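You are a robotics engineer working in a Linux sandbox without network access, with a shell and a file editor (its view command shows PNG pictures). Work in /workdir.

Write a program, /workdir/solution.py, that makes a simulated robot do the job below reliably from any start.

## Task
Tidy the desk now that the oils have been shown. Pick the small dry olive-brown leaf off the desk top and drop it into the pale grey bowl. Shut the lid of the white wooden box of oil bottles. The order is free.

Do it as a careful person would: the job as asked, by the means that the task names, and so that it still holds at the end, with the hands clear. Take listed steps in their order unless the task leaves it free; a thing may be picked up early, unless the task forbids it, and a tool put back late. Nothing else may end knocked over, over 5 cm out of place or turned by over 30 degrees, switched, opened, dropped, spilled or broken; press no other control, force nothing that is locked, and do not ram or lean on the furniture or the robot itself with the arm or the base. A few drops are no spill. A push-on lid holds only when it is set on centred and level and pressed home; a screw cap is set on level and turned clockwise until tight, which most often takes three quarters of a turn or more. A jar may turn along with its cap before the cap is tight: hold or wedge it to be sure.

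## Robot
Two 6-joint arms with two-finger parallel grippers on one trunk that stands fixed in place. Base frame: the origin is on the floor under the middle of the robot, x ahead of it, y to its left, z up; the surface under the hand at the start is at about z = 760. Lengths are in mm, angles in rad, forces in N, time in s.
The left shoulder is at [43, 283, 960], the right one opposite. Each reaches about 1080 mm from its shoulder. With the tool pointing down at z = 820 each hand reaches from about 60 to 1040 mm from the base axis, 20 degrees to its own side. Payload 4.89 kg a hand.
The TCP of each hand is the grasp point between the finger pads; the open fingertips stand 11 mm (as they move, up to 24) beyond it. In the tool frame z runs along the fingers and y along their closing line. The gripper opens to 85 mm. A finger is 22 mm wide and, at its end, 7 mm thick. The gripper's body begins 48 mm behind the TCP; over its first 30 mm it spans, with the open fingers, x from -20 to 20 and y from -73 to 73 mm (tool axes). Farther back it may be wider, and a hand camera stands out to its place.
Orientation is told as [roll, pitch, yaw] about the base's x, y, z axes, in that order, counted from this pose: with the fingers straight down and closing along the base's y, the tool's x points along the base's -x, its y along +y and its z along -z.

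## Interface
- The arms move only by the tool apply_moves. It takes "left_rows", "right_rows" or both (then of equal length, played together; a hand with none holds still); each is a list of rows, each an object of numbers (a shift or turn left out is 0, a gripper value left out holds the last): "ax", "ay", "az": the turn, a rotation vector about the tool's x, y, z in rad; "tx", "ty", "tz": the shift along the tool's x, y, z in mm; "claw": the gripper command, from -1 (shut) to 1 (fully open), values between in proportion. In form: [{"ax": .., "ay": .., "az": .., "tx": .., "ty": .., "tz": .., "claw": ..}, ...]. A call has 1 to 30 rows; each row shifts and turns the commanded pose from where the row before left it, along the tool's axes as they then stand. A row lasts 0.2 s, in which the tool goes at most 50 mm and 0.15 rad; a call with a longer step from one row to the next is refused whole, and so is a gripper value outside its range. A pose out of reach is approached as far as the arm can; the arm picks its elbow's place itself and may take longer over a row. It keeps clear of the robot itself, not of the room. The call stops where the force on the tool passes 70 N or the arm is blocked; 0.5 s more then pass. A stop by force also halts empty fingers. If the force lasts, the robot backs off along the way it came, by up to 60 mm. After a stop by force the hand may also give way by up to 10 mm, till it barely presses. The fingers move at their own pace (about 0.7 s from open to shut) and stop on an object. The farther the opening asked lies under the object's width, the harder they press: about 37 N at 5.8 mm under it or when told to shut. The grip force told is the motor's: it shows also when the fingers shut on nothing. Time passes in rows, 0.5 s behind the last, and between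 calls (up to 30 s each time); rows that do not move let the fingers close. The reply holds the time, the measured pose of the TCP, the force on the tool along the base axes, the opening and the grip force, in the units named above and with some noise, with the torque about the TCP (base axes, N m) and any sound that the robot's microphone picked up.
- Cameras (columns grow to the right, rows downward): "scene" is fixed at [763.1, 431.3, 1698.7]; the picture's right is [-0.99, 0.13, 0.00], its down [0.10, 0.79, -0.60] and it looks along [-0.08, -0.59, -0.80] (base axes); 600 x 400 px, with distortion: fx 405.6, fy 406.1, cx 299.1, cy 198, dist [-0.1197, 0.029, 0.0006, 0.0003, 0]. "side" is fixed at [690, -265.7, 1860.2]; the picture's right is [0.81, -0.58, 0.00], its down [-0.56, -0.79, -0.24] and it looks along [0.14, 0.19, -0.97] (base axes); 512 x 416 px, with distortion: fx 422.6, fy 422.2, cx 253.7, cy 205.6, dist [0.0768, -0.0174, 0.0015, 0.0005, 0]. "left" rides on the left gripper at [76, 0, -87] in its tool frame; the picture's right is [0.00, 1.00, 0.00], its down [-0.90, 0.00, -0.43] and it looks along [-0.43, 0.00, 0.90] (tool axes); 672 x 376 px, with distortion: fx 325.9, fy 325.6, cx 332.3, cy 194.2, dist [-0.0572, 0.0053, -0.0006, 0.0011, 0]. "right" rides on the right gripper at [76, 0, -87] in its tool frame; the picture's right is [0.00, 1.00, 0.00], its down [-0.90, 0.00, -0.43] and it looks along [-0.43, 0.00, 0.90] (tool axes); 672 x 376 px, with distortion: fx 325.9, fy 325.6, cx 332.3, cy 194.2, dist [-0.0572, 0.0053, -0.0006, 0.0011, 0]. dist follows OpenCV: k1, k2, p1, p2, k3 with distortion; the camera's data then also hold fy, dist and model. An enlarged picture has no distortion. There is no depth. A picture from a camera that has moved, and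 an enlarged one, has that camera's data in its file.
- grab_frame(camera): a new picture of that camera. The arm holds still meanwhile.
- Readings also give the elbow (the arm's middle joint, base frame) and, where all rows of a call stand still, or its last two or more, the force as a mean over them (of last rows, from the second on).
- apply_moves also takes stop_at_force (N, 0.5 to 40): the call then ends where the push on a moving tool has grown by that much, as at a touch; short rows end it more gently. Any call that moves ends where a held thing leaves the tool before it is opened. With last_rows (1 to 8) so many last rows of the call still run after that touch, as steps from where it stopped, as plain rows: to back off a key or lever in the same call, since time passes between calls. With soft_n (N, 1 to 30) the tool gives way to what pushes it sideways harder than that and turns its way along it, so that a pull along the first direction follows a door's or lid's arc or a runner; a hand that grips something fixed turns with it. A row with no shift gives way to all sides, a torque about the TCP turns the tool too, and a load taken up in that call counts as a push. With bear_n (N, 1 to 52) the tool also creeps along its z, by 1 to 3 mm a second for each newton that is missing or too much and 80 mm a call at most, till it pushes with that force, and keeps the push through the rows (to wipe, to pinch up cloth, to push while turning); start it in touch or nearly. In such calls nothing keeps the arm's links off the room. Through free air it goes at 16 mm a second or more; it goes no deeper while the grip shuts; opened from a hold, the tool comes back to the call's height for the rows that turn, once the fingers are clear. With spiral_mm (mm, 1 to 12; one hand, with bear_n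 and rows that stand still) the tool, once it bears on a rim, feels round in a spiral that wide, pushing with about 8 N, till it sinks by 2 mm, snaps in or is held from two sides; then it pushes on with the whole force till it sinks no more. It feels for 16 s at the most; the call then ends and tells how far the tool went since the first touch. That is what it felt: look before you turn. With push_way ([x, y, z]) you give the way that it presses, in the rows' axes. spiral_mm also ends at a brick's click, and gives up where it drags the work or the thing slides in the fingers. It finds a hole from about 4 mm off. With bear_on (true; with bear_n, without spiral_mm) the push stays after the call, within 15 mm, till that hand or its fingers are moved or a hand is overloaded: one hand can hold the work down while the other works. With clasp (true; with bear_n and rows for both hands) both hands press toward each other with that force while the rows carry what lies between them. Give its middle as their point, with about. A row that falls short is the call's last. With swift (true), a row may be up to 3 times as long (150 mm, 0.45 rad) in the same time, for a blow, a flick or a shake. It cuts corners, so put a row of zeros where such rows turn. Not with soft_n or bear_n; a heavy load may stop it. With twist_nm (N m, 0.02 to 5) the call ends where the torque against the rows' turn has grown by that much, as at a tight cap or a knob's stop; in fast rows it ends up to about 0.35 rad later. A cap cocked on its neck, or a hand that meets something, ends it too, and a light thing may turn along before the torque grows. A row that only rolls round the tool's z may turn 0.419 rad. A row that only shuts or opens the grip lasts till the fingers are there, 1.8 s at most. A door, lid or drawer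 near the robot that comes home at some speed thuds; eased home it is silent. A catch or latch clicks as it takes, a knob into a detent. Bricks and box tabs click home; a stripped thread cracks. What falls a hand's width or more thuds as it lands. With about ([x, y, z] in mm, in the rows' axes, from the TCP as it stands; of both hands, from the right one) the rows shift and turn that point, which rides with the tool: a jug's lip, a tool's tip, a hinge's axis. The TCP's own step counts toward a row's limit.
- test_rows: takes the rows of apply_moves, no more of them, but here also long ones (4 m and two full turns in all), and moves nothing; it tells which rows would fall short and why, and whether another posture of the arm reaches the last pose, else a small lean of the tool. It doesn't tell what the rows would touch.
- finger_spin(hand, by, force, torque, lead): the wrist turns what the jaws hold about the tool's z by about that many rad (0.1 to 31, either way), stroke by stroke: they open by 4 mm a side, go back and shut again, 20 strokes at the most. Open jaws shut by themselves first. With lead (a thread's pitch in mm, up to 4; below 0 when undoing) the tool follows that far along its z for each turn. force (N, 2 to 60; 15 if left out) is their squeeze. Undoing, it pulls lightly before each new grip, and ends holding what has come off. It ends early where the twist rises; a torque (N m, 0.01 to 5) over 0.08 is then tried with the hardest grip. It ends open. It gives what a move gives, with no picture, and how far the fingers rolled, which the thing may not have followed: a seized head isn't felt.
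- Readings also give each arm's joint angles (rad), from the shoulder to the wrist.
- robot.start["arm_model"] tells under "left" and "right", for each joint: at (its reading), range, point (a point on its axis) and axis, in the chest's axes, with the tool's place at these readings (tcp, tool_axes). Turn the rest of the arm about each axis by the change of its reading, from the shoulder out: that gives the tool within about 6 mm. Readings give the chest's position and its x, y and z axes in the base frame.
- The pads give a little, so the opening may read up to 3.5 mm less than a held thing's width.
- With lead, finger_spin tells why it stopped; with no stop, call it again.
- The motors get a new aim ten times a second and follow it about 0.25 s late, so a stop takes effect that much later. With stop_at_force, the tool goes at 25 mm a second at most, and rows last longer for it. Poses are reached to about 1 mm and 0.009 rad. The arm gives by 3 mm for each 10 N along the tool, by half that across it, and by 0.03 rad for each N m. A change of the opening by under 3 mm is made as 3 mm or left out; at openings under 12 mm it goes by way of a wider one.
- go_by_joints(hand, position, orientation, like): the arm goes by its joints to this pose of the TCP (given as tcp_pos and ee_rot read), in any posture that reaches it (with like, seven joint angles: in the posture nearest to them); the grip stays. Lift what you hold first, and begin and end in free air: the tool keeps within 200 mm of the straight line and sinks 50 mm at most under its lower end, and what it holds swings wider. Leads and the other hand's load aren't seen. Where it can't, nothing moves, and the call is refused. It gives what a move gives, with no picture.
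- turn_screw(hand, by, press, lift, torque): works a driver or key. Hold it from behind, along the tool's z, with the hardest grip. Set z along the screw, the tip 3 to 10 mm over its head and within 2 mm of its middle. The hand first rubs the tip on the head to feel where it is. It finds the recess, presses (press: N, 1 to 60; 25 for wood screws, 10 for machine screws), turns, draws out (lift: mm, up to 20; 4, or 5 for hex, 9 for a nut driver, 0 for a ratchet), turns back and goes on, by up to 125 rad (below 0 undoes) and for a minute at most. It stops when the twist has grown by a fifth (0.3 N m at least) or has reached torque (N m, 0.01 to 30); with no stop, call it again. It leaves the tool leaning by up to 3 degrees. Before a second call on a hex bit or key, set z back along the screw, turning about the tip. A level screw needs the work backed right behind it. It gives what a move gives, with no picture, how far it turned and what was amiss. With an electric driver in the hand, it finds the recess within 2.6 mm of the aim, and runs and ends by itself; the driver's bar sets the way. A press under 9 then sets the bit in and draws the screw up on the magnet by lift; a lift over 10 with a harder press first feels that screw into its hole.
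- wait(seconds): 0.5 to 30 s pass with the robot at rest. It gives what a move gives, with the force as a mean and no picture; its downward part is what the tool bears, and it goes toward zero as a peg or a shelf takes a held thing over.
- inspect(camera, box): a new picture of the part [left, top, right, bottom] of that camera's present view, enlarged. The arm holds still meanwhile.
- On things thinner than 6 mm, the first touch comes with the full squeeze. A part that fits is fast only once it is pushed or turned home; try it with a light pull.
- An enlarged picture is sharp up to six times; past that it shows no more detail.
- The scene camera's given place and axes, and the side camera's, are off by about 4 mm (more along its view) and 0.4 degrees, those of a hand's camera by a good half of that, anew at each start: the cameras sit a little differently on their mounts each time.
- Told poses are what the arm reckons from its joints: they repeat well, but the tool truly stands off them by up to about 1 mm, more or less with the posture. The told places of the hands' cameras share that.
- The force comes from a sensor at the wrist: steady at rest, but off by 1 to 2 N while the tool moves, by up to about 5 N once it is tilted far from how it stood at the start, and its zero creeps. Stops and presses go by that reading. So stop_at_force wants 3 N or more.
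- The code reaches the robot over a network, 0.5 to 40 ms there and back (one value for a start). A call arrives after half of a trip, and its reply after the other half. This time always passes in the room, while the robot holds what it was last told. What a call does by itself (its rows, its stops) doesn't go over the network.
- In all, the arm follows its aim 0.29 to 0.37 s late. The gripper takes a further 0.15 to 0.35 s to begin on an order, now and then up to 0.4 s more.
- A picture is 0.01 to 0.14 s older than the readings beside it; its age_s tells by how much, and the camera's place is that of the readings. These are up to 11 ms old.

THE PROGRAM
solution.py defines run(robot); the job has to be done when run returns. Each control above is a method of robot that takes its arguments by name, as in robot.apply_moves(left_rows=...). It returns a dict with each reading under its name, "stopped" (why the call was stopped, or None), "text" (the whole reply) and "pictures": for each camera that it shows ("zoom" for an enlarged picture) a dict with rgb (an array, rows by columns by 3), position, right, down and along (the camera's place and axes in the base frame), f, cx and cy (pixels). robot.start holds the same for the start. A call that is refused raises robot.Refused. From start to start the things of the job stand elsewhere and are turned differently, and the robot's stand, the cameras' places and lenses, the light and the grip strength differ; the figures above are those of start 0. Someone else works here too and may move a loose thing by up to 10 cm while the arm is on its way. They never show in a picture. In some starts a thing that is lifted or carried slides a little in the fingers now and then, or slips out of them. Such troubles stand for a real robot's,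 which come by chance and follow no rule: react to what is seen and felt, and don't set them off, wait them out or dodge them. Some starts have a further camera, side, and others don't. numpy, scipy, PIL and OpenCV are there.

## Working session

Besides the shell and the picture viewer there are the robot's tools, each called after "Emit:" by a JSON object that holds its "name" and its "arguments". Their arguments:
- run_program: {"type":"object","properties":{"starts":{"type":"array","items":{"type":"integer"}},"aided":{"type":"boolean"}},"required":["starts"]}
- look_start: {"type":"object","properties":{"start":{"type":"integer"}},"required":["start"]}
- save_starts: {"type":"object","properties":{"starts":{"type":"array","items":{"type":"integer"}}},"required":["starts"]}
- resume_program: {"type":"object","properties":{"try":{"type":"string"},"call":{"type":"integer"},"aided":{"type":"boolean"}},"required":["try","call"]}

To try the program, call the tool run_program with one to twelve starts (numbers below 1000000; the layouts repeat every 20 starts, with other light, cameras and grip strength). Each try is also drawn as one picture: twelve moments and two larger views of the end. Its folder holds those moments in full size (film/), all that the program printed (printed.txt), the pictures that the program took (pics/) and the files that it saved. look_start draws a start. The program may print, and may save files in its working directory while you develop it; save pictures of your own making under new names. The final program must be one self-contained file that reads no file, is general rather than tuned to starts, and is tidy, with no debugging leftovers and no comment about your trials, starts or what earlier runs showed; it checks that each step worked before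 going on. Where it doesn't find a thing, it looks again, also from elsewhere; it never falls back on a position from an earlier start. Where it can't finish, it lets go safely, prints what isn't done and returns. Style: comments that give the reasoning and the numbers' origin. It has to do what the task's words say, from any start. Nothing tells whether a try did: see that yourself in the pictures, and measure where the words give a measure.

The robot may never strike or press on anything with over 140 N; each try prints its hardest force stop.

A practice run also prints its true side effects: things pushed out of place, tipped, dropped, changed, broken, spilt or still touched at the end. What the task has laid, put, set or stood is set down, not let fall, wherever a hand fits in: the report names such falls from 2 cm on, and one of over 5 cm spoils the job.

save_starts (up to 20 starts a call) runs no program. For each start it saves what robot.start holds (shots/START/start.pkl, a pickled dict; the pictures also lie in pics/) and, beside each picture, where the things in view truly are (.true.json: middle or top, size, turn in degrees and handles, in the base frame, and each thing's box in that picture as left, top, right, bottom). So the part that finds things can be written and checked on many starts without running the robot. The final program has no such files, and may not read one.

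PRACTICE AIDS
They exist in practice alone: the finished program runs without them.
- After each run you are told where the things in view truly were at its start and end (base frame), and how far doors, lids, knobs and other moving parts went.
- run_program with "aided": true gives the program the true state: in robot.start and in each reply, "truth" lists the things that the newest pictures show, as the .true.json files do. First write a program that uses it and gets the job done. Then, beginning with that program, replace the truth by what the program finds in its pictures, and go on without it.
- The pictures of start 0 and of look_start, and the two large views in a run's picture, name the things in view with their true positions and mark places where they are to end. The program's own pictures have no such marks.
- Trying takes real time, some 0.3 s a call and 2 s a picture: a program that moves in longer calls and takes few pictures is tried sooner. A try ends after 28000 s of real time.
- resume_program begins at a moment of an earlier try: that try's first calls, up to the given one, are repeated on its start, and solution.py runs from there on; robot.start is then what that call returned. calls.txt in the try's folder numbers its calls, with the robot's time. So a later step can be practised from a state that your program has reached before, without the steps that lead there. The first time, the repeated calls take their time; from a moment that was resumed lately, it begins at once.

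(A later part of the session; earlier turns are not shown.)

Emit:
{"name": "run_program", "arguments": {"starts": [312,313,314,315,316,317,318,319,320,321,322,323]}}

```text
start 312: the program ran to its end; ended at 91 s after 55 calls; force stops 0; side effects: none; picture: runs/030_start312/film.png
truly, at the start (base frame, mm): dry leaf middle [666.0, -28.0, 762.0], turned -130.0 degrees; slop bowl middle [782.0, -222.0, 794.0], turned 8.0 degrees; oil box lid middle [886.0, 175.0, 883.0], turned to 86.1 degrees (shut 0.0, open 108.0); taro plant middle [751.0, 307.0, 957.0], turned -45.0 degrees; shaker lid middle [645.0, 223.0, 830.0], turned -35.0 degrees; fish bowl middle [771.0, 303.0, 839.0], turned -45.0 degrees; fish food shaker middle [645.0, 223.0, 797.0], turned -35.0 degrees; bottle cap middle [845.0, 146.0, 816.0], turned 0.0 degrees; bottle cap middle [834.0, 115.0, 816.0], turned 3.0 degrees; table lamp middle [958.0, 383.0, 1065.0], turned -45.0 degrees; bottle cap middle [824.0, 84.0, 816.0], turned 15.0 degrees; bottle cap middle [877.0, 141.0, 816.0], turned 19.0 degrees; oil bottle middle [845.0, 146.0, 793.0], turned 0.0 degrees; bottle cap middle [863.0, 106.0, 816.0], turned -39.0 degrees; oil bottle middle [834.0, 115.0, 793.0], turned 3.0 degrees; bottle cap middle [855.0, 70.0, 816.0], turned 10.0 degrees
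truly, at the end (base frame, mm): dry leaf middle [782.0, -222.0, 770.0], turned -164.0 degrees; slop bowl middle [782.0, -222.0, 794.0], turned 8.0 degrees; oil box lid middle [865.0, 107.0, 838.0], turned to -0.0 degrees (shut 0.0, open 108.0); bottle cap middle [886.0, 59.0, 816.0], turned -17.0 degrees; bottle cap middle [855.0, 70.0, 816.0], turned 10.0 degrees; bottle cap middle [824.0, 84.0, 816.0], turned 15.0 degrees; ctrl key middle [1052.0, -85.0, 771.0], slid to -0.0 (shut 0.0, open 2.0); fn key middle [1071.0, -104.0, 771.0], slid to -0.0 (shut 0.0, open 2.0); left desk drawer middle [687.0, -32.0, 666.0], slid to 0.0 (shut 0.0, open 330.0); bottle cap middle [863.0, 106.0, 816.0], turned -39.0 degrees; bottle cap middle [897.0, 96.0, 816.0], turned -4.0 degrees; bottle cap middle [834.0, 115.0, 816.0], turned 3.0 degrees; alt key middle [1088.0, -122.0, 771.0], slid to -0.0 (shut 0.0, open 2.0); shift key middle [1074.0, -78.0, 771.0], slid to -0.0 (shut 0.0, open 2.0); oil bottle middle [863.0, 106.0, 793.0], turned -39.0 degrees; oil bottle middle [897.0, 96.0, 793.0], turned -4.0 degrees
truly, parts that move: oil box lid turns from 0 (shut) to 108 (open) degrees: 86.1 at the start, -0 to 86.1 on the way, -0 at the end; left desk drawer slides from 0 (shut) to 330 (open) mm: 0 at the start, 0 to 0 on the way, 0 at the end; ctrl key slides from 0 (shut) to 2 (open) mm: -0 at the start, -0 to -0 on the way, -0 at the end; fn key slides from 0 (shut) to 2 (open) mm: -0 at the start, -0 to -0 on the way, -0 at the end; alt key slides from 0 (shut) to 2 (open) mm: -0 at the start, -0 to -0 on the way, -0 at the end; shift key slides from 0 (shut) to 2 (open) mm: -0 at the start, -0 to -0 on the way, -0 at the end
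tidy_leaf, attempt 1: the leaf has been moved
The lid is shut.
The leaf lies in the bowl.

start 313: the program ran to its end; ended at 70 s after 40 calls; force stops 0; side effects: none; picture: runs/030_start313/film.png
truly, at the start (base frame, mm): dry leaf middle [736.0, 43.0, 762.0], turned 96.0 degrees; slop bowl middle [768.0, -168.0, 794.0], turned 149.0 degrees; oil box lid middle [886.0, 175.0, 883.0], turned to 86.1 degrees (shut 0.0, open 108.0); taro plant middle [751.0, 307.0, 957.0], turned -45.0 degrees; shaker lid middle [645.0, 223.0, 830.0], turned -35.0 degrees; fish food shaker middle [645.0, 223.0, 797.0], turned -35.0 degrees; fish bowl middle [771.0, 303.0, 839.0], turned -45.0 degrees; framed flower print middle [576.0, 712.0, 1097.0], turned -67.0 degrees; table easel middle [598.0, 721.0, 1065.0], turned -67.0 degrees
truly, at the end (base frame, mm): dry leaf middle [767.0, -169.0, 770.0], turned 107.0 degrees; slop bowl middle [768.0, -168.0, 794.0], turned 148.0 degrees; oil box lid middle [865.0, 106.0, 838.0], turned to -0.0 degrees (shut 0.0, open 108.0); bottle cap middle [855.0, 70.0, 816.0], turned 10.0 degrees; bottle cap middle [887.0, 59.0, 816.0], turned -17.0 degrees; bottle cap middle [824.0, 84.0, 816.0], turned 15.0 degrees; bottle cap middle [863.0, 106.0, 816.0], turned -39.0 degrees; bottle cap middle [834.0, 115.0, 816.0], turned 3.0 degrees; bottle cap middle [897.0, 96.0, 816.0], turned -4.0 degrees; left desk drawer middle [687.0, -32.0, 666.0], slid to 0.0 (shut 0.0, open 330.0); oil bottle middle [863.0, 106.0, 793.0], turned -39.0 degrees; oil box middle [865.0, 106.0, 791.0], turned -17.0 degrees; oil bottle middle [897.0, 96.0, 793.0], turned -4.0 degrees; ctrl key middle [1052.0, -86.0, 771.0], slid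 to -0.0 (shut 0.0, open 2.0); bottle cap middle [845.0, 146.0, 816.0], turned 0.0 degrees; bottle cap middle [877.0, 141.0, 816.0], turned 19.0 degrees
truly, parts that move: oil box lid turns from 0 (shut) to 108 (open) degrees: 86.1 at the start, -0 to 86.1 on the way, -0 at the end; left desk drawer slides from 0 (shut) to 330 (open) mm: 0 at the start, 0 to 0 on the way, 0 at the end; ctrl key slides from 0 (shut) to 2 (open) mm: -0 at the start, -0 to -0 on the way, -0 at the end
The lid is shut.
The leaf lies in the bowl.

start 314: the program ran to its end; ended at 71 s after 40 calls; force stops 0; side effects: none; picture: runs/030_start314/film.png
truly, at the start (base frame, mm): dry leaf middle [894.0, 4.0, 762.0], turned -9.0 degrees; slop bowl middle [750.0, -151.0, 794.0], turned 100.0 degrees; oil box lid middle [850.0, 210.0, 883.0], turned to 86.1 degrees (shut 0.0, open 108.0); taro plant middle [715.0, 342.0, 957.0], turned -45.0 degrees; shaker lid middle [610.0, 258.0, 830.0], turned -35.0 degrees; fish food shaker middle [610.0, 258.0, 797.0], turned -35.0 degrees; fish bowl middle [735.0, 338.0, 839.0], turned -45.0 degrees; framed flower print middle [541.0, 748.0, 1097.0], turned -67.0 degrees
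truly, at the end (base frame, mm): dry leaf middle [740.0, -154.0, 770.0], turned -68.0 degrees; slop bowl middle [750.0, -151.0, 794.0], turned 100.0 degrees; oil box lid middle [829.0, 142.0, 838.0], turned to -0.0 degrees (shut 0.0, open 108.0); bottle cap middle [851.0, 94.0, 816.0], turned -17.0 degrees; bottle cap middle [820.0, 105.0, 816.0], turned 10.0 degrees; bottle cap middle [788.0, 119.0, 816.0], turned 15.0 degrees; bottle cap middle [828.0, 141.0, 816.0], turned -39.0 degrees; bottle cap middle [862.0, 131.0, 816.0], turned -4.0 degrees; bottle cap middle [799.0, 150.0, 816.0], turned 3.0 degrees; ctrl key middle [1017.0, -50.0, 771.0], slid to -0.0 (shut 0.0, open 2.0); oil bottle middle [828.0, 141.0, 793.0], turned -39.0 degrees; fn key middle [1036.0, -70.0, 771.0], slid to -0.0 (shut 0.0, open 2.0); oil box middle [829.0, 142.0, 791.0], turned -17.0 degrees; left desk drawer middle [652.0, 3.0, 666.0], slid to 0.0 (shut 0.0, open 330.0); taro plant middle [715.0, 342.0, 957.0], turned -45.0 degrees; shift key middle [1038.0, -43.0, 771.0], slid to -0.0 (shut 0.0, open 2.0)
truly, parts that move: oil box lid turns from 0 (shut) to 108 (open) degrees: 86.1 at the start, -0 to 86.1 on the way, -0 at the end; ctrl key slides from 0 (shut) to 2 (open) mm: -0 at the start, -0 to -0 on the way, -0 at the end; shift key slides from 0 (shut) to 2 (open) mm: -0 at the start, -0 to -0 on the way, -0 at the end; fn key slides from 0 (shut) to 2 (open) mm: -0 at the start, -0 to -0 on the way, -0 at the end; caps key slides from 0 (shut) to 2 (open) mm: -0 at the start, -0 to -0 on the way, -0 at the end; tab key slides from 0 (shut) to 2 (open) mm: -0 at the start, -0 to -0 on the way, -0 at the end; left desk drawer slides from 0 (shut) to 330 (open) mm: 0 at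 the start, 0 to 0 on the way, 0 at the end; alt key slides from 0 (shut) to 2 (open) mm: -0 at the start, -0 to -0 on the way, -0 at the end
The lid is shut.
The leaf lies in the bowl.

start 315: the program ran to its end; ended at 72 s after 40 calls; force stops 0; side effects: none; picture: runs/030_start315/film.png
truly, at the start (base frame, mm): dry leaf middle [890.0, -30.0, 762.0], turned 146.0 degrees; slop bowl middle [842.0, -298.0, 794.0], turned -71.0 degrees; oil box lid middle [886.0, 175.0, 883.0], turned to 86.1 degrees (shut 0.0, open 108.0); taro plant middle [751.0, 307.0, 957.0], turned -45.0 degrees; shaker lid middle [645.0, 223.0, 830.0], turned -35.0 degrees; fish bowl middle [771.0, 303.0, 839.0], turned -45.0 degrees; fish food shaker middle [645.0, 223.0, 797.0], turned -35.0 degrees; framed flower print middle [576.0, 712.0, 1097.0], turned -67.0 degrees; table easel middle [598.0, 721.0, 1065.0], turned -67.0 degrees; table lamp middle [958.0, 383.0, 1065.0], turned -45.0 degrees; bottle cap middle [845.0, 146.0, 816.0], turned 0.0 degrees; bottle cap middle [834.0, 115.0, 816.0], turned 3.0 degrees; bottle cap middle [877.0, 141.0, 816.0], turned 19.0 degrees
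truly, at the end (base frame, mm): dry leaf middle [830.0, -300.0, 770.0], turned 101.0 degrees; slop bowl middle [842.0, -298.0, 794.0], turned -71.0 degrees; oil box lid middle [865.0, 106.0, 838.0], turned to -0.0 degrees (shut 0.0, open 108.0); ctrl key middle [1052.0, -86.0, 771.0], slid to -0.0 (shut 0.0, open 2.0); fn key middle [1071.0, -105.0, 771.0], slid to -0.0 (shut 0.0, open 2.0); alt key middle [1088.0, -123.0, 771.0], slid to -0.0 (shut 0.0, open 2.0); shift key middle [1074.0, -79.0, 771.0], slid to -0.0 (shut 0.0, open 2.0); letter z key middle [1097.0, -103.0, 771.0], slid to -0.0 (shut 0.0, open 2.0); space key middle [1141.0, -177.0, 771.0], slid to -0.0 (shut 0.0, open 2.0); letter x key middle [1111.0, -117.0, 771.0], slid to -0.0 (shut 0.0, open 2.0); letter c key middle [1124.0, -130.0, 771.0], slid to -0.0 (shut 0.0, open 2.0); letter v key middle [1137.0, -144.0, 771.0], slid to -0.0 (shut 0.0, open 2.0); letter b key middle [1150.0, -158.0, 771.0], slid to -0.0 (shut 0.0, open 2.0); caps key middle [1085.0, -61.0, 771.0], slid to -0.0 (shut 0.0, open 2.0); letter a key middle [1105.0, -82.0, 771.0], slid to -0.0 (shut 0.0, open 2.0); taro plant middle [751.0, 307.0, 957.0], turned -45.0 degrees
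truly, parts that move: oil box lid turns from 0 (shut) to 108 (open) degrees: 86.1 at the start, -0 to 86.1 on the way, -0 at the end; ctrl key slides from 0 (shut) to 2 (open) mm: -0 at the start, -0 to -0 on the way, -0 at the end; fn key slides from 0 (shut) to 2 (open) mm: -0 at the start, -0 to -0 on the way, -0 at the end; alt key slides from 0 (shut) to 2 (open) mm: -0 at the start, -0 to -0 on the way, -0 at the end; shift key slides from 0 (shut) to 2 (open) mm: -0 at the start, -0 to -0 on the way, -0 at the end; letter z key slides from 0 (shut) to 2 (open) mm: -0 at the start, -0 to -0 on the way, -0 at the end; space key slides from 0 (shut) to 2 (open) mm: -0 at the start, -0 to -0 on the way, -0 at the end; letter x key slides from 0 (shut) to 2 (open) mm: -0 at the start, -0 to -0 on the way, -0 at the end
The lid is shut.
The leaf lies in the bowl.

start 316: the program ran to its end; ended at 99 s after 62 calls; force stops 0; side effects: none; picture: runs/030_start316/film.png
truly, at the start (base frame, mm): dry leaf middle [711.0, 5.0, 762.0], turned 20.0 degrees; slop bowl middle [796.0, -164.0, 794.0], turned 84.0 degrees; oil box lid middle [886.0, 104.0, 883.0], turned to 86.1 degrees (shut 0.0, open 108.0); taro plant middle [751.0, 236.0, 957.0], turned -45.0 degrees; shaker lid middle [645.0, 152.0, 830.0], turned -35.0 degrees; fish bowl middle [771.0, 232.0, 839.0], turned -45.0 degrees; fish food shaker middle [645.0, 152.0, 797.0], turned -35.0 degrees; bottle cap middle [845.0, 75.0, 816.0], turned 0.0 degrees; table lamp middle [958.0, 312.0, 1065.0], turned -45.0 degrees; bottle cap middle [834.0, 44.0, 816.0], turned 3.0 degrees; bottle cap middle [824.0, 13.0, 816.0], turned 15.0 degrees; oil bottle middle [845.0, 75.0,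 793.0], turned 0.0 degrees; bottle cap middle [877.0, 70.0, 816.0], turned 19.0 degrees; bottle cap middle [863.0, 35.0, 816.0], turned -39.0 degrees; oil bottle middle [834.0, 44.0, 793.0], turned 3.0 degrees; framed flower print middle [576.0, 642.0, 1097.0], turned -67.0 degrees
truly, at the end (base frame, mm): dry leaf middle [798.0, -165.0, 770.0], turned 19.0 degrees; slop bowl middle [796.0, -164.0, 794.0], turned 84.0 degrees; oil box lid middle [865.0, 36.0, 838.0], turned to -0.0 degrees (shut 0.0, open 108.0); bottle cap middle [855.0, -1.0, 816.0], turned 10.0 degrees; bottle cap middle [887.0, -12.0, 816.0], turned -17.0 degrees; bottle cap middle [824.0, 13.0, 816.0], turned 15.0 degrees; oil bottle middle [855.0, -1.0, 793.0], turned 10.0 degrees; oil bottle middle [824.0, 13.0, 793.0], turned 15.0 degrees; bottle cap middle [863.0, 35.0, 816.0], turned -39.0 degrees; bottle cap middle [834.0, 44.0, 816.0], turned 3.0 degrees; bottle cap middle [897.0, 25.0, 816.0], turned -4.0 degrees; oil bottle middle [863.0, 35.0, 793.0], turned -39.0 degrees; oil bottle middle [834.0, 44.0, 793.0], turned 3.0 degrees; oil box middle [865.0, 36.0, 791.0], turned -17.0 degrees; bottle cap middle [845.0, 75.0, 816.0], turned 0.0 degrees; bottle cap middle [877.0, 70.0, 816.0], turned 19.0 degrees
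truly, parts that move: oil box lid turns from 0 (shut) to 108 (open) degrees: 86.1 at the start, -0 to 86.1 on the way, -0 at the end; left desk drawer slides from 0 (shut) to 330 (open) mm: 0 at the start, 0 to 0 on the way, 0 at the end
tidy_leaf, attempt 1: the hand was stopped: stopped in row 6 (right hand): the held thing left the tool; the commanded pose is now the measured one
The lid is shut.
The leaf lies in the bowl.

start 317: the program ran to its end; ended at 76 s after 44 calls; force stops 0; side effects: none; picture: runs/030_start317/film.png
truly, at the start (base frame, mm): dry leaf middle [919.0, -125.0, 762.0], turned -168.0 degrees; slop bowl middle [993.0, -461.0, 794.0], turned -69.0 degrees; oil box lid middle [850.0, 140.0, 883.0], turned to 86.1 degrees (shut 0.0, open 108.0); taro plant middle [715.0, 272.0, 957.0], turned -45.0 degrees; shaker lid middle [610.0, 187.0, 830.0], turned -35.0 degrees; fish food shaker middle [610.0, 187.0, 797.0], turned -35.0 degrees; fish bowl middle [735.0, 267.0, 839.0], turned -45.0 degrees; bottle cap middle [799.0, 79.0, 816.0], turned 3.0 degrees; bottle cap middle [809.0, 111.0, 816.0], turned 0.0 degrees; bottle cap middle [788.0, 49.0, 816.0], turned 15.0 degrees; oil bottle middle [799.0, 79.0, 793.0], turned 3.0 degrees; bottle cap middle [828.0, 71.0, 816.0], turned -39.0 degrees; bottle cap middle [841.0, 106.0, 816.0], turned 19.0 degrees; bottle cap middle [820.0, 35.0, 816.0], turned 10.0 degrees; oil bottle middle [828.0, 71.0, 793.0], turned -39.0 degrees; oil bottle middle [841.0, 106.0, 793.0], turned 19.0 degrees
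truly, at the end (base frame, mm): dry leaf middle [991.0, -463.0, 770.0], turned -179.0 degrees; slop bowl middle [993.0, -461.0, 794.0], turned -69.0 degrees; oil box lid middle [829.0, 71.0, 838.0], turned to -0.0 degrees (shut 0.0, open 108.0); middle desk drawer middle [994.0, -410.0, 666.0], slid to 0.0 (shut 0.0, open 330.0); menu key middle [1160.0, -269.0, 771.0], slid to -0.0 (shut 0.0, open 2.0); left key middle [1178.0, -288.0, 771.0], slid to -0.0 (shut 0.0, open 2.0); right key middle [1194.0, -304.0, 771.0], slid to -0.0 (shut 0.0, open 2.0); space key middle [1106.0, -213.0, 771.0], slid to -0.0 (shut 0.0, open 2.0); question key middle [1181.0, -262.0, 771.0], slid to -0.0 (shut 0.0, open 2.0); dot key middle [1168.0, -248.0, 771.0], slid to -0.0 (shut 0.0, open 2.0); home key middle [1202.0, -283.0, 771.0], slid to -0.0 (shut 0.0, open 2.0); comma key middle [1154.0, -234.0, 771.0], slid to -0.0 (shut 0.0, open 2.0); letter m key middle [1141.0, -221.0, 771.0], slid to -0.0 (shut 0.0, open 2.0); letter n key middle [1128.0, -207.0, 771.0], slid to -0.0 (shut 0.0, open 2.0); letter b key middle [1115.0, -193.0, 771.0], slid to -0.0 (shut 0.0, open 2.0); taro plant middle [715.0, 272.0, 957.0], turned -45.0 degrees
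truly, parts that move: oil box lid turns from 0 (shut) to 108 (open) degrees: 86.1 at the start, -0 to 86.1 on the way, -0 at the end; left desk drawer slides from 0 (shut) to 330 (open) mm: 0 at the start, 0 to 0 on the way, 0 at the end; ctrl key slides from 0 (shut) to 2 (open) mm: -0 at the start, -0 to -0 on the way, -0 at the end; fn key slides from 0 (shut) to 2 (open) mm: -0 at the start, -0 to -0 on the way, -0 at the end; shift key slides from 0 (shut) to 2 (open) mm: -0 at the start, -0 to -0 on the way, -0 at the end; caps key slides from 0 (shut) to 2 (open) mm: -0 at the start, -0 to -0 on the way, -0 at the end; alt key slides from 0 (shut) to 2 (open) mm: -0 at the start, -0 to -0 on the way, -0 at the end; letter z key slides from 0 (shut) to 2 (open) mm: -0 at the start, -0 to -0 on the way, -0 at the end
The lid is shut.
The leaf lies in the bowl.

start 318: the program ran to its end; ended at 74 s after 40 calls; force stops 0; side effects: none; picture: runs/030_start318/film.png
truly, at the start (base frame, mm): dry leaf middle [648.0, -105.0, 762.0], turned -40.0 degrees; slop bowl middle [822.0, -151.0, 794.0], turned -161.0 degrees; oil box lid middle [886.0, 175.0, 883.0], turned to 86.1 degrees (shut 0.0, open 108.0); taro plant middle [751.0, 307.0, 957.0], turned -45.0 degrees; shaker lid middle [645.0, 223.0, 830.0], turned -35.0 degrees; fish bowl middle [771.0, 303.0, 839.0], turned -45.0 degrees; fish food shaker middle [645.0, 223.0, 797.0], turned -35.0 degrees; table lamp middle [958.0, 383.0, 1065.0], turned -45.0 degrees; bottle cap middle [845.0, 146.0, 816.0], turned 0.0 degrees; bottle cap middle [834.0, 115.0, 816.0], turned 3.0 degrees; bottle cap middle [824.0, 84.0, 816.0], turned 15.0 degrees; oil bottle middle [845.0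, 146.0, 793.0], turned 0.0 degrees; bottle cap middle [877.0, 141.0, 816.0], turned 19.0 degrees; framed flower print middle [576.0, 712.0, 1097.0], turned -67.0 degrees; oil bottle middle [834.0, 115.0, 793.0], turned 3.0 degrees; bottle cap middle [863.0, 106.0, 816.0], turned -39.0 degrees
truly, at the end (base frame, mm): dry leaf middle [821.0, -153.0, 770.0], turned 19.0 degrees; slop bowl middle [822.0, -151.0, 794.0], turned -161.0 degrees; oil box lid middle [865.0, 106.0, 838.0], turned to -0.0 degrees (shut 0.0, open 108.0); bottle cap middle [887.0, 59.0, 816.0], turned -17.0 degrees; bottle cap middle [855.0, 70.0, 816.0], turned 10.0 degrees; bottle cap middle [824.0, 84.0, 816.0], turned 15.0 degrees; oil bottle middle [824.0, 84.0, 793.0], turned 15.0 degrees; bottle cap middle [897.0, 96.0, 816.0], turned -4.0 degrees; bottle cap middle [863.0, 106.0, 816.0], turned -39.0 degrees; ctrl key middle [1052.0, -86.0, 771.0], slid to -0.0 (shut 0.0, open 2.0); bottle cap middle [834.0, 115.0, 816.0], turned 3.0 degrees; fn key middle [1071.0, -105.0, 771.0], slid to -0.0 (shut 0.0, open 2.0); oil bottle middle [863.0, 106.0, 793.0], turned -39.0 degrees; oil box middle [865.0, 106.0, 791.0], turned -17.0 degrees; oil bottle middle [834.0, 115.0, 793.0], turned 3.0 degrees; shift key middle [1074.0, -79.0, 771.0], slid to -0.0 (shut 0.0, open 2.0)
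truly, parts that move: oil box lid turns from 0 (shut) to 108 (open) degrees: 86.1 at the start, -0 to 86.1 on the way, -0 at the end; left desk drawer slides from 0 (shut) to 330 (open) mm: 0 at the start, 0 to 0 on the way, 0 at the end; ctrl key slides from 0 (shut) to 2 (open) mm: -0 at the start, -0 to -0 on the way, -0 at the end; fn key slides from 0 (shut) to 2 (open) mm: -0 at the start, -0 to -0 on the way, -0 at the end; shift key slides from 0 (shut) to 2 (open) mm: -0 at the start, -0 to -0 on the way, -0 at the end
The lid is shut.
The leaf lies in the bowl.

start 319: the program ran to its end; ended at 96 s after 62 calls; force stops 0; side effects: none; picture: runs/030_start319/film.png
truly, at the start (base frame, mm): dry leaf middle [670.0, -242.0, 762.0], turned 29.0 degrees; slop bowl middle [762.0, -70.0, 794.0], turned 96.0 degrees; oil box lid middle [886.0, 175.0, 883.0], turned to 86.1 degrees (shut 0.0, open 108.0); taro plant middle [751.0, 307.0, 957.0], turned -45.0 degrees; shaker lid middle [645.0, 223.0, 830.0], turned -35.0 degrees; fish food shaker middle [645.0, 223.0, 797.0], turned -35.0 degrees; fish bowl middle [771.0, 303.0, 839.0], turned -45.0 degrees
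truly, at the end (base frame, mm): dry leaf middle [760.0, -68.0, 770.0], turned 22.0 degrees; slop bowl middle [762.0, -70.0, 794.0], turned 96.0 degrees; oil box lid middle [865.0, 106.0, 838.0], turned to -0.0 degrees (shut 0.0, open 108.0); bottle cap middle [824.0, 84.0, 816.0], turned 15.0 degrees; bottle cap middle [855.0, 70.0, 816.0], turned 10.0 degrees; bottle cap middle [887.0, 59.0, 816.0], turned -17.0 degrees; oil bottle middle [824.0, 84.0, 793.0], turned 15.0 degrees; oil bottle middle [855.0, 70.0, 793.0], turned 10.0 degrees; bottle cap middle [834.0, 115.0, 816.0], turned 3.0 degrees; bottle cap middle [863.0, 106.0, 816.0], turned -39.0 degrees; oil bottle middle [887.0, 59.0, 793.0], turned -17.0 degrees; bottle cap middle [897.0, 96.0, 816.0], turned -4.0 degrees; oil bottle middle [834.0, 115.0, 793.0], turned 3.0 degrees; oil box middle [865.0, 106.0, 791.0], turned -17.0 degrees; bottle cap middle [845.0, 146.0, 816.0], turned 0.0 degrees; bottle cap middle [877.0, 141.0, 816.0], turned 19.0 degrees
truly, parts that move: oil box lid turns from 0 (shut) to 108 (open) degrees: 86.1 at the start, -0 to 86.1 on the way, -0 at the end; left desk drawer slides from 0 (shut) to 330 (open) mm: 0 at the start, 0 to 0 on the way, 0 at the end
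tidy_leaf, attempt 1: the hand was stopped: stopped in row 4 (right hand): the held thing left the tool; the commanded pose is now the measured one
The lid is shut.
The leaf lies in the bowl.

start 320: the program ran to its end; ended at 100 s after 59 calls; force stops 0; side effects: none; picture: runs/030_start320/film.png
truly, at the start (base frame, mm): dry leaf middle [655.0, -12.0, 762.0], turned -26.0 degrees; slop bowl middle [978.0, -418.0, 794.0], turned 45.0 degrees; oil box lid middle [850.0, 140.0, 883.0], turned to 86.1 degrees (shut 0.0, open 108.0); taro plant middle [715.0, 272.0, 957.0], turned -45.0 degrees; shaker lid middle [610.0, 187.0, 830.0], turned -35.0 degrees; fish bowl middle [735.0, 267.0, 839.0], turned -45.0 degrees; fish food shaker middle [610.0, 187.0, 797.0], turned -35.0 degrees; table lamp middle [923.0, 348.0, 1065.0], turned -45.0 degrees; bottle cap middle [809.0, 111.0, 816.0], turned 0.0 degrees; bottle cap middle [799.0, 79.0, 816.0], turned 3.0 degrees; bottle cap middle [788.0, 49.0, 816.0], turned 15.0 degrees; bottle cap middle [841.0, 106.0, 816.0], turned 19.0 degrees; bottle cap middle [828.0, 71.0, 816.0], turned -39.0 degrees; bottle cap middle [820.0, 35.0, 816.0], turned 10.0 degrees; framed flower print middle [541.0, 677.0, 1097.0], turned -67.0 degrees; oil bottle middle [841.0, 106.0, 793.0], turned 19.0 degrees
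truly, at the end (base frame, mm): dry leaf middle [988.0, -419.0, 770.0], turned 0.0 degrees; slop bowl middle [978.0, -418.0, 794.0], turned 45.0 degrees; oil box lid middle [829.0, 71.0, 838.0], turned to -0.0 degrees (shut 0.0, open 108.0); middle desk drawer middle [994.0, -410.0, 666.0], slid to 0.0 (shut 0.0, open 330.0); menu key middle [1160.0, -269.0, 771.0], slid to -0.0 (shut 0.0, open 2.0); space key middle [1106.0, -213.0, 771.0], slid to -0.0 (shut 0.0, open 2.0); left key middle [1178.0, -288.0, 771.0], slid to -0.0 (shut 0.0, open 2.0); right key middle [1194.0, -304.0, 771.0], slid to -0.0 (shut 0.0, open 2.0); comma key middle [1154.0, -234.0, 771.0], slid to -0.0 (shut 0.0, open 2.0); dot key middle [1168.0, -248.0, 771.0], slid to -0.0 (shut 0.0, open 2.0); letter m key middle [1141.0, -221.0, 771.0], slid to -0.0 (shut 0.0, open 2.0); question key middle [1181.0, -262.0, 771.0], slid to -0.0 (shut 0.0, open 2.0); letter n key middle [1128.0, -207.0, 771.0], slid to -0.0 (shut 0.0, open 2.0); letter b key middle [1115.0, -193.0, 771.0], slid to -0.0 (shut 0.0, open 2.0); home key middle [1202.0, -283.0, 771.0], slid to -0.0 (shut 0.0, open 2.0); alt key middle [1053.0, -158.0, 771.0], slid to -0.0 (shut 0.0, open 2.0)
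truly, parts that move: oil box lid turns from 0 (shut) to 108 (open) degrees: 86.1 at the start, -0 to 86.1 on the way, -0 at the end; left desk drawer slides from 0 (shut) to 330 (open) mm: 0 at the start, 0 to 0 on the way, 0 at the end; middle desk drawer slides from 0 (shut) to 330 (open) mm: 0 at the start, 0 to 0 on the way, 0 at the end; menu key slides from 0 (shut) to 2 (open) mm: -0 at the start, -0 to -0 on the way, -0 at the end; space key slides from 0 (shut) to 2 (open) mm: -0 at the start, -0 to -0 on the way, -0 at the end; left key slides from 0 (shut) to 2 (open) mm: -0 at the start, -0 to -0 on the way, -0 at the end; right key slides from 0 (shut) to 2 (open) mm: -0 at the start, -0 to -0 on the way, -0 at the end; comma key slides from 0 (shut) to 2 (open) mm: -0 at the start, -0 to -0 on the way, -0 at the end
tidy_leaf, attempt 1: the leaf is no longer in view
The lid is shut.
The leaf lies in the bowl.

start 321: the program ran to its end; ended at 105 s after 62 calls; force stops 0; side effects: none; picture: runs/030_start321/film.png
truly, at the start (base frame, mm): dry leaf middle [981.0, -185.0, 762.0], turned 10.0 degrees; slop bowl middle [803.0, -208.0, 794.0], turned 107.0 degrees; oil box lid middle [921.0, 140.0, 883.0], turned to 86.1 degrees (shut 0.0, open 108.0); taro plant middle [786.0, 272.0, 957.0], turned -45.0 degrees; shaker lid middle [680.0, 187.0, 830.0], turned -35.0 degrees; fish food shaker middle [680.0, 187.0, 797.0], turned -35.0 degrees; fish bowl middle [806.0, 267.0, 839.0], turned -45.0 degrees
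truly, at the end (base frame, mm): dry leaf middle [788.0, -211.0, 770.0], turned 18.0 degrees; slop bowl middle [803.0, -208.0, 794.0], turned 107.0 degrees; oil box lid middle [900.0, 71.0, 838.0], turned to -0.0 degrees (shut 0.0, open 108.0); bottle cap middle [891.0, 35.0, 816.0], turned 10.0 degrees; bottle cap middle [922.0, 24.0, 816.0], turned -17.0 degrees; bottle cap middle [859.0, 49.0, 816.0], turned 15.0 degrees; bottle cap middle [899.0, 71.0, 816.0], turned -39.0 degrees; bottle cap middle [869.0, 79.0, 816.0], turned 3.0 degrees; bottle cap middle [932.0, 61.0, 816.0], turned -4.0 degrees; left desk drawer middle [722.0, -67.0, 666.0], slid to 0.0 (shut 0.0, open 330.0); oil box middle [900.0, 71.0, 791.0], turned -17.0 degrees; ctrl key middle [1088.0, -121.0, 771.0], slid to -0.0 (shut 0.0, open 2.0); bottle cap middle [880.0, 111.0, 816.0], turned 0.0 degrees; bottle cap middle [912.0, 106.0, 816.0], turned 19.0 degrees; fn key middle [1106.0, -140.0, 771.0], slid to -0.0 (shut 0.0, open 2.0); bottle cap middle [945.0, 96.0, 816.0], turned 27.0 degrees
truly, parts that move: oil box lid turns from 0 (shut) to 108 (open) degrees: 86.1 at the start, -0 to 86.1 on the way, -0 at the end; ctrl key slides from 0 (shut) to 2 (open) mm: -0 at the start, -0 to -0 on the way, -0 at the end; fn key slides from 0 (shut) to 2 (open) mm: -0 at the start, -0 to -0 on the way, -0 at the end; alt key slides from 0 (shut) to 2 (open) mm: -0 at the start, -0 to -0 on the way, -0 at the end; shift key slides from 0 (shut) to 2 (open) mm: -0 at the start, -0 to -0 on the way, -0 at the end; letter z key slides from 0 (shut) to 2 (open) mm: -0 at the start, -0 to -0 on the way, -0 at the end; caps key slides from 0 (shut) to 2 (open) mm: -0 at the start, -0 to -0 on the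 way, -0 at the end; letter x key slides from 0 (shut) to 2 (open) mm: -0 at the start, -0 to -0 on the way, -0 at the end
tidy_leaf, attempt 1: the hand was stopped: stopped in row 4 (right hand): the held thing left the tool; the commanded pose is now the measured one
The lid is shut.
The leaf lies in the bowl.

start 322: the program ran to its end; ended at 68 s after 40 calls; force stops 0; side effects: none; picture: runs/030_start322/film.png
truly, at the start (base frame, mm): dry leaf middle [714.0, -177.0, 762.0], turned 75.0 degrees; slop bowl middle [857.0, -231.0, 794.0], turned -82.0 degrees; oil box lid middle [815.0, 175.0, 883.0], turned to 86.1 degrees (shut 0.0, open 108.0); taro plant middle [680.0, 307.0, 957.0], turned -45.0 degrees; shaker lid middle [574.0, 223.0, 830.0], turned -35.0 degrees; fish food shaker middle [574.0, 223.0, 797.0], turned -35.0 degrees; fish bowl middle [700.0, 303.0, 839.0], turned -45.0 degrees; bottle cap middle [774.0, 146.0, 816.0], turned 0.0 degrees; bottle cap middle [763.0, 115.0, 816.0], turned 3.0 degrees; bottle cap middle [753.0, 84.0, 816.0], turned 15.0 degrees; bottle cap middle [806.0, 141.0, 816.0], turned 19.0 degrees; bottle cap middle [793.0, 106.0, 816.0], turned -39.0 degrees; oil bottle middle [774.0, 146.0, 793.0], turned 0.0 degrees; oil bottle middle [763.0, 115.0, 793.0], turned 3.0 degrees; oil bottle middle [753.0, 84.0, 793.0], turned 15.0 degrees; bottle cap middle [785.0, 70.0, 816.0], turned 10.0 degrees
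truly, at the end (base frame, mm): dry leaf middle [857.0, -231.0, 770.0], turned 107.0 degrees; slop bowl middle [857.0, -231.0, 794.0], turned -82.0 degrees; oil box lid middle [794.0, 106.0, 838.0], turned to -0.0 degrees (shut 0.0, open 108.0); fn key middle [1000.0, -105.0, 771.0], slid to -0.0 (shut 0.0, open 2.0); ctrl key middle [982.0, -86.0, 771.0], slid to -0.0 (shut 0.0, open 2.0); alt key middle [1017.0, -123.0, 771.0], slid to -0.0 (shut 0.0, open 2.0); shift key middle [1003.0, -79.0, 771.0], slid to -0.0 (shut 0.0, open 2.0); letter z key middle [1027.0, -103.0, 771.0], slid to -0.0 (shut 0.0, open 2.0); letter x key middle [1040.0, -117.0, 771.0], slid to -0.0 (shut 0.0, open 2.0); space key middle [1070.0, -177.0, 771.0], slid to -0.0 (shut 0.0, open 2.0); letter c key middle [1053.0, -130.0, 771.0], slid to -0.0 (shut 0.0, open 2.0); letter v key middle [1066.0, -144.0, 771.0], slid to -0.0 (shut 0.0, open 2.0); letter a key middle [1035.0, -82.0, 771.0], slid to -0.0 (shut 0.0, open 2.0); caps key middle [1014.0, -61.0, 771.0], slid to -0.0 (shut 0.0, open 2.0); letter b key middle [1079.0, -158.0, 771.0], slid to -0.0 (shut 0.0, open 2.0); letter s key middle [1048.0, -96.0, 771.0], slid to -0.0 (shut 0.0, open 2.0)
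truly, parts that move: oil box lid turns from 0 (shut) to 108 (open) degrees: 86.1 at the start, -0 to 86.1 on the way, -0 at the end; ctrl key slides from 0 (shut) to 2 (open) mm: -0 at the start, -0 to -0 on the way, -0 at the end; fn key slides from 0 (shut) to 2 (open) mm: -0 at the start, -0 to -0 on the way, -0 at the end; alt key slides from 0 (shut) to 2 (open) mm: -0 at the start, -0 to -0 on the way, -0 at the end; shift key slides from 0 (shut) to 2 (open) mm: -0 at the start, -0 to -0 on the way, -0 at the end; letter z key slides from 0 (shut) to 2 (open) mm: -0 at the start, -0 to -0 on the way, -0 at the end; letter x key slides from 0 (shut) to 2 (open) mm: -0 at the start, -0 to -0 on the way, -0 at the end; letter c key slides from 0 (shut) to 2 (open) mm: -0 at the start, -0 to -0 on the way, -0 at the end
The lid is shut.
The leaf lies in the bowl.

start 323: the program ran to its end; ended at 146 s after 98 calls; force stops 0; side effects: none; picture: runs/030_start323/film.png
truly, at the start (base frame, mm): dry leaf middle [803.0, -83.0, 762.0], turned 119.0 degrees; slop bowl middle [706.0, -190.0, 794.0], turned 166.0 degrees; oil box lid middle [886.0, 175.0, 883.0], turned to 86.1 degrees (shut 0.0, open 108.0); taro plant middle [751.0, 307.0, 957.0], turned -45.0 degrees; shaker lid middle [645.0, 223.0, 830.0], turned -35.0 degrees; fish food shaker middle [645.0, 223.0, 797.0], turned -35.0 degrees; fish bowl middle [771.0, 303.0, 839.0], turned -45.0 degrees; lamp button middle [941.0, 367.0, 1180.0], slid to -0.0 (shut 0.0, open 3.0); framed flower print middle [576.0, 712.0, 1097.0], turned -67.0 degrees; table easel middle [597.0, 722.0, 1065.0], turned -67.0 degrees
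truly, at the end (base frame, mm): dry leaf middle [703.0, -184.0, 770.0], turned 112.0 degrees; slop bowl middle [704.0, -185.0, 794.0], turned 167.0 degrees; oil box lid middle [865.0, 107.0, 838.0], turned to -0.0 degrees (shut 0.0, open 108.0); left desk drawer middle [687.0, -32.0, 666.0], slid to 0.0 (shut 0.0, open 330.0); bottle cap middle [834.0, 115.0, 816.0], turned 3.0 degrees; bottle cap middle [863.0, 106.0, 816.0], turned -39.0 degrees; bottle cap middle [897.0, 96.0, 816.0], turned -4.0 degrees; oil box middle [865.0, 107.0, 791.0], turned -17.0 degrees; oil bottle middle [897.0, 96.0, 793.0], turned -4.0 degrees; taro plant middle [751.0, 307.0, 957.0], turned -45.0 degrees; bottle cap middle [845.0, 146.0, 816.0], turned 0.0 degrees; bottle cap middle [877.0, 141.0, 816.0], turned 19.0 degrees; bottle cap middle [909.0, 132.0, 816.0], turned 27.0 degrees; ctrl key middle [1052.0, -85.0, 771.0], slid to -0.0 (shut 0.0, open 2.0); oil bottle middle [877.0, 141.0, 793.0], turned 19.0 degrees; oil bottle middle [909.0, 132.0, 793.0], turned 27.0 degrees
truly, parts that move: oil box lid turns from 0 (shut) to 108 (open) degrees: 86.1 at the start, -0 to 86.1 on the way, -0 at the end; lamp button slides from 0 (shut) to 3 (open) mm: -0 at the start, -0 to -0 on the way, -0 at the end; left desk drawer slides from 0 (shut) to 330 (open) mm: 0 at the start, 0 to 0 on the way, 0 at the end; ctrl key slides from 0 (shut) to 2 (open) mm: -0 at the start, -0 to -0 on the way, -0 at the end; fn key slides from 0 (shut) to 2 (open) mm: -0 at the start, -0 to -0 on the way, -0 at the end; shift key slides from 0 (shut) to 2 (open) mm: -0 at the start, -0 to -0 on the way, -0 at the end; alt key slides from 0 (shut) to 2 (open) mm: -0 at the start, -0 to -0 on the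 way, -0 at the end; caps key slides from 0 (shut) to 2 (open) mm: -0 at the start, -0 to -0 on the way, -0 at the end
tidy_leaf, attempt 1: the leaf has been moved
tidy_leaf, attempt 2: a grip had no room, which has now been made
The lid is shut.
The leaf lies in the bowl.
```

```bash
cd /workdir && cat t18.py; python3 t18.py 2>&1 | tail -60; ls | head -80
```

```text
import glob,json,re,numpy as np
for run in sorted(glob.glob('runs/*')):
    try: T=open(run+'/trace.txt').read().splitlines(); L=json.load(open(run+'/log.json'))
    except Exception: continue
    prev=None
    for k,l in enumerate(T):
        if 'held thing' in l:
            g=lambda l:(np.array([float(x) for x in re.search(r'tcp \[(.*?)\]',l).group(1).split()]),float(re.search(r' w (\S+)',l).group(1)),float(re.search(r' hd (\S+)',l).group(1)),float(re.search(r' ln (\S+)',l).group(1)))
            p,w,hd,ln=g(l); p0,w0,_,ln0=g(T[k-1])
            nxt=next((g(x)[0] for x in T[k+1:] if 'looks_at' in x),None)
            i=[j for j,e in enumerate(L) if nxt is not None and np.abs(np.array(e['tcp'])-nxt).max()<0.11]
            e=L[i[0]] if i else None
            c=e and e['dry leaf'] and np.array(e['dry leaf']['centre']); b=e and np.array(e['slop bowl']['centre'])
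            print(run[5:],l.split()[1][:10],'w %.1f->%.1f'%(w0,w),'lean %d'%ln0,'z %d'%p[2],'r %d'%np.hypot(*(p-b)[:2]) if e else '', 'flew %d z %d'%(np.hypot(*(c-p)[:2]),c[2]) if e and c is not None else '')
015_start32 run/<modul w 12.0->0.0 lean 0 z 787 r 117 flew 10 z 762
023_start43 rise w 24.1->13.2 lean 0 z 889 r 145 flew 0 z 762
024_start209 drop w 12.0->0.4 lean 0 z 889 r 61 flew 68 z 762
body.py
carve.py
ev.py
feat.py
final_v1.py
green.npy
lib.py
mk.sh
mont.py
o.txt
o12.txt
o_a.txt
o_b.txt
ov.py
pics
pio.py
runs
shots
solution.py
src
start0
t1.py
t10.py
t11.py
t12.py
t13.py
t14.py
t15.py
t16.py
t17.py
t18.py
t2.py
t3.py
t4.py
t5.py
t6.py
t7.py
t8.py
t9.py
tools_truth.py
v
```

```bash
cd /workdir && md5sum solution.py final_v1.py && python3 -m py_compile solution.py && grep -nE "open\(|pickle|json|truth|np\.load|imwrite|\.save" solution.py; for s in 314 315 316 317 318 319 320 321 322 323; do echo "== $s"; cat runs/030_start$s/printed.txt; done; sed -n 1,200p runs/030_start323/calls.txt | cut -c1-150 | sed -n 20,100p
```

```text
2248d9e14cbabc77763f2df851d505c9  solution.py
2248d9e14cbabc77763f2df851d505c9  final_v1.py
704:    def in_the_open(self, points, margin):
714:        return wrist is not None and self.in_the_open(wrist, 80)
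856:        if bowl is None or not self.in_the_open(bowl, 0):     # the fish bowl is round and grey too
== 314
The lid is shut.
The leaf lies in the bowl.
== 315
The lid is shut.
The leaf lies in the bowl.
== 316
tidy_leaf, attempt 1: the hand was stopped: stopped in row 6 (right hand): the held thing left the tool; the commanded pose is now the measured one
The lid is shut.
The leaf lies in the bowl.
== 317
The lid is shut.
The leaf lies in the bowl.
== 318
The lid is shut.
The leaf lies in the bowl.
== 319
tidy_leaf, attempt 1: the hand was stopped: stopped in row 4 (right hand): the held thing left the tool; the commanded pose is now the measured one
The lid is shut.
The leaf lies in the bowl.
== 320
tidy_leaf, attempt 1: the leaf is no longer in view
The lid is shut.
The leaf lies in the bowl.
== 321
tidy_leaf, attempt 1: the hand was stopped: stopped in row 4 (right hand): the held thing left the tool; the commanded pose is now the measured one
The lid is shut.
The leaf lies in the bowl.
== 322
The lid is shut.
The leaf lies in the bowl.
== 323
tidy_leaf, attempt 1: the leaf has been moved
tidy_leaf, attempt 2: a grip had no room, which has now been made
The lid is shut.
The leaf lies in the bowl.
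20 37.3 s apply_moves
21 37.3 s grab_frame
22 41.4 s apply_moves
23 41.4 s grab_frame
24 43.4 s apply_moves
25 44.8 s apply_moves
26 46.6 s apply_moves
27 46.6 s grab_frame
28 48.6 s apply_moves
29 48.6 s grab_frame
30 51.8 s apply_moves
31 51.8 s grab_frame
32 54.0 s apply_moves
33 54.0 s grab_frame
34 57.4 s apply_moves
35 57.4 s grab_frame
36 59.5 s apply_moves
37 59.5 s grab_frame
38 61.4 s apply_moves
39 61.4 s grab_frame
40 64.1 s apply_moves
41 64.1 s grab_frame
42 66.8 s apply_moves
43 66.8 s grab_frame
44 66.8 s grab_frame
45 66.9 s grab_frame
46 68.4 s apply_moves
47 71.2 s apply_moves
48 71.2 s grab_frame
49 75.4 s apply_moves
50 77.7 s apply_moves
51 81.9 s apply_moves
52 83.7 s apply_moves
53 85.3 s apply_moves
54 86.5 s apply_moves
55 86.5 s grab_frame
56 87.5 s apply_moves
57 88.3 s apply_moves
58 88.3 s grab_frame
59 90.3 s apply_moves
60 90.3 s grab_frame
61 93.5 s apply_moves
62 93.5 s grab_frame
63 95.6 s apply_moves
64 95.6 s grab_frame
65 97.2 s apply_moves
66 98.4 s apply_moves
67 98.5 s grab_frame
68 102.5 s apply_moves
69 102.5 s grab_frame
70 104.0 s apply_moves
71 106.2 s apply_moves
72 107.0 s apply_moves
73 110.2 s apply_moves
74 111.0 s apply_moves
75 112.0 s apply_moves
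76 114.0 s apply_moves
77 115.9 s apply_moves
78 115.9 s grab_frame
79 119.8 s apply_moves
80 120.6 s apply_moves
81 120.6 s grab_frame
82 121.9 s apply_moves
83 123.7 s apply_moves
84 125.3 s apply_moves
85 126.6 s apply_moves
86 126.6 s grab_frame
87 127.5 s apply_moves
88 127.5 s grab_frame
89 128.9 s apply_moves
90 130.1 s apply_moves
91 130.1 s grab_frame
92 134.3 s apply_moves
93 136.8 s apply_moves
94 141.4 s apply_moves
95 143.2 s apply_moves
96 144.6 s apply_moves
97 145.8 s apply_moves
98 145.8 s grab_frame
```

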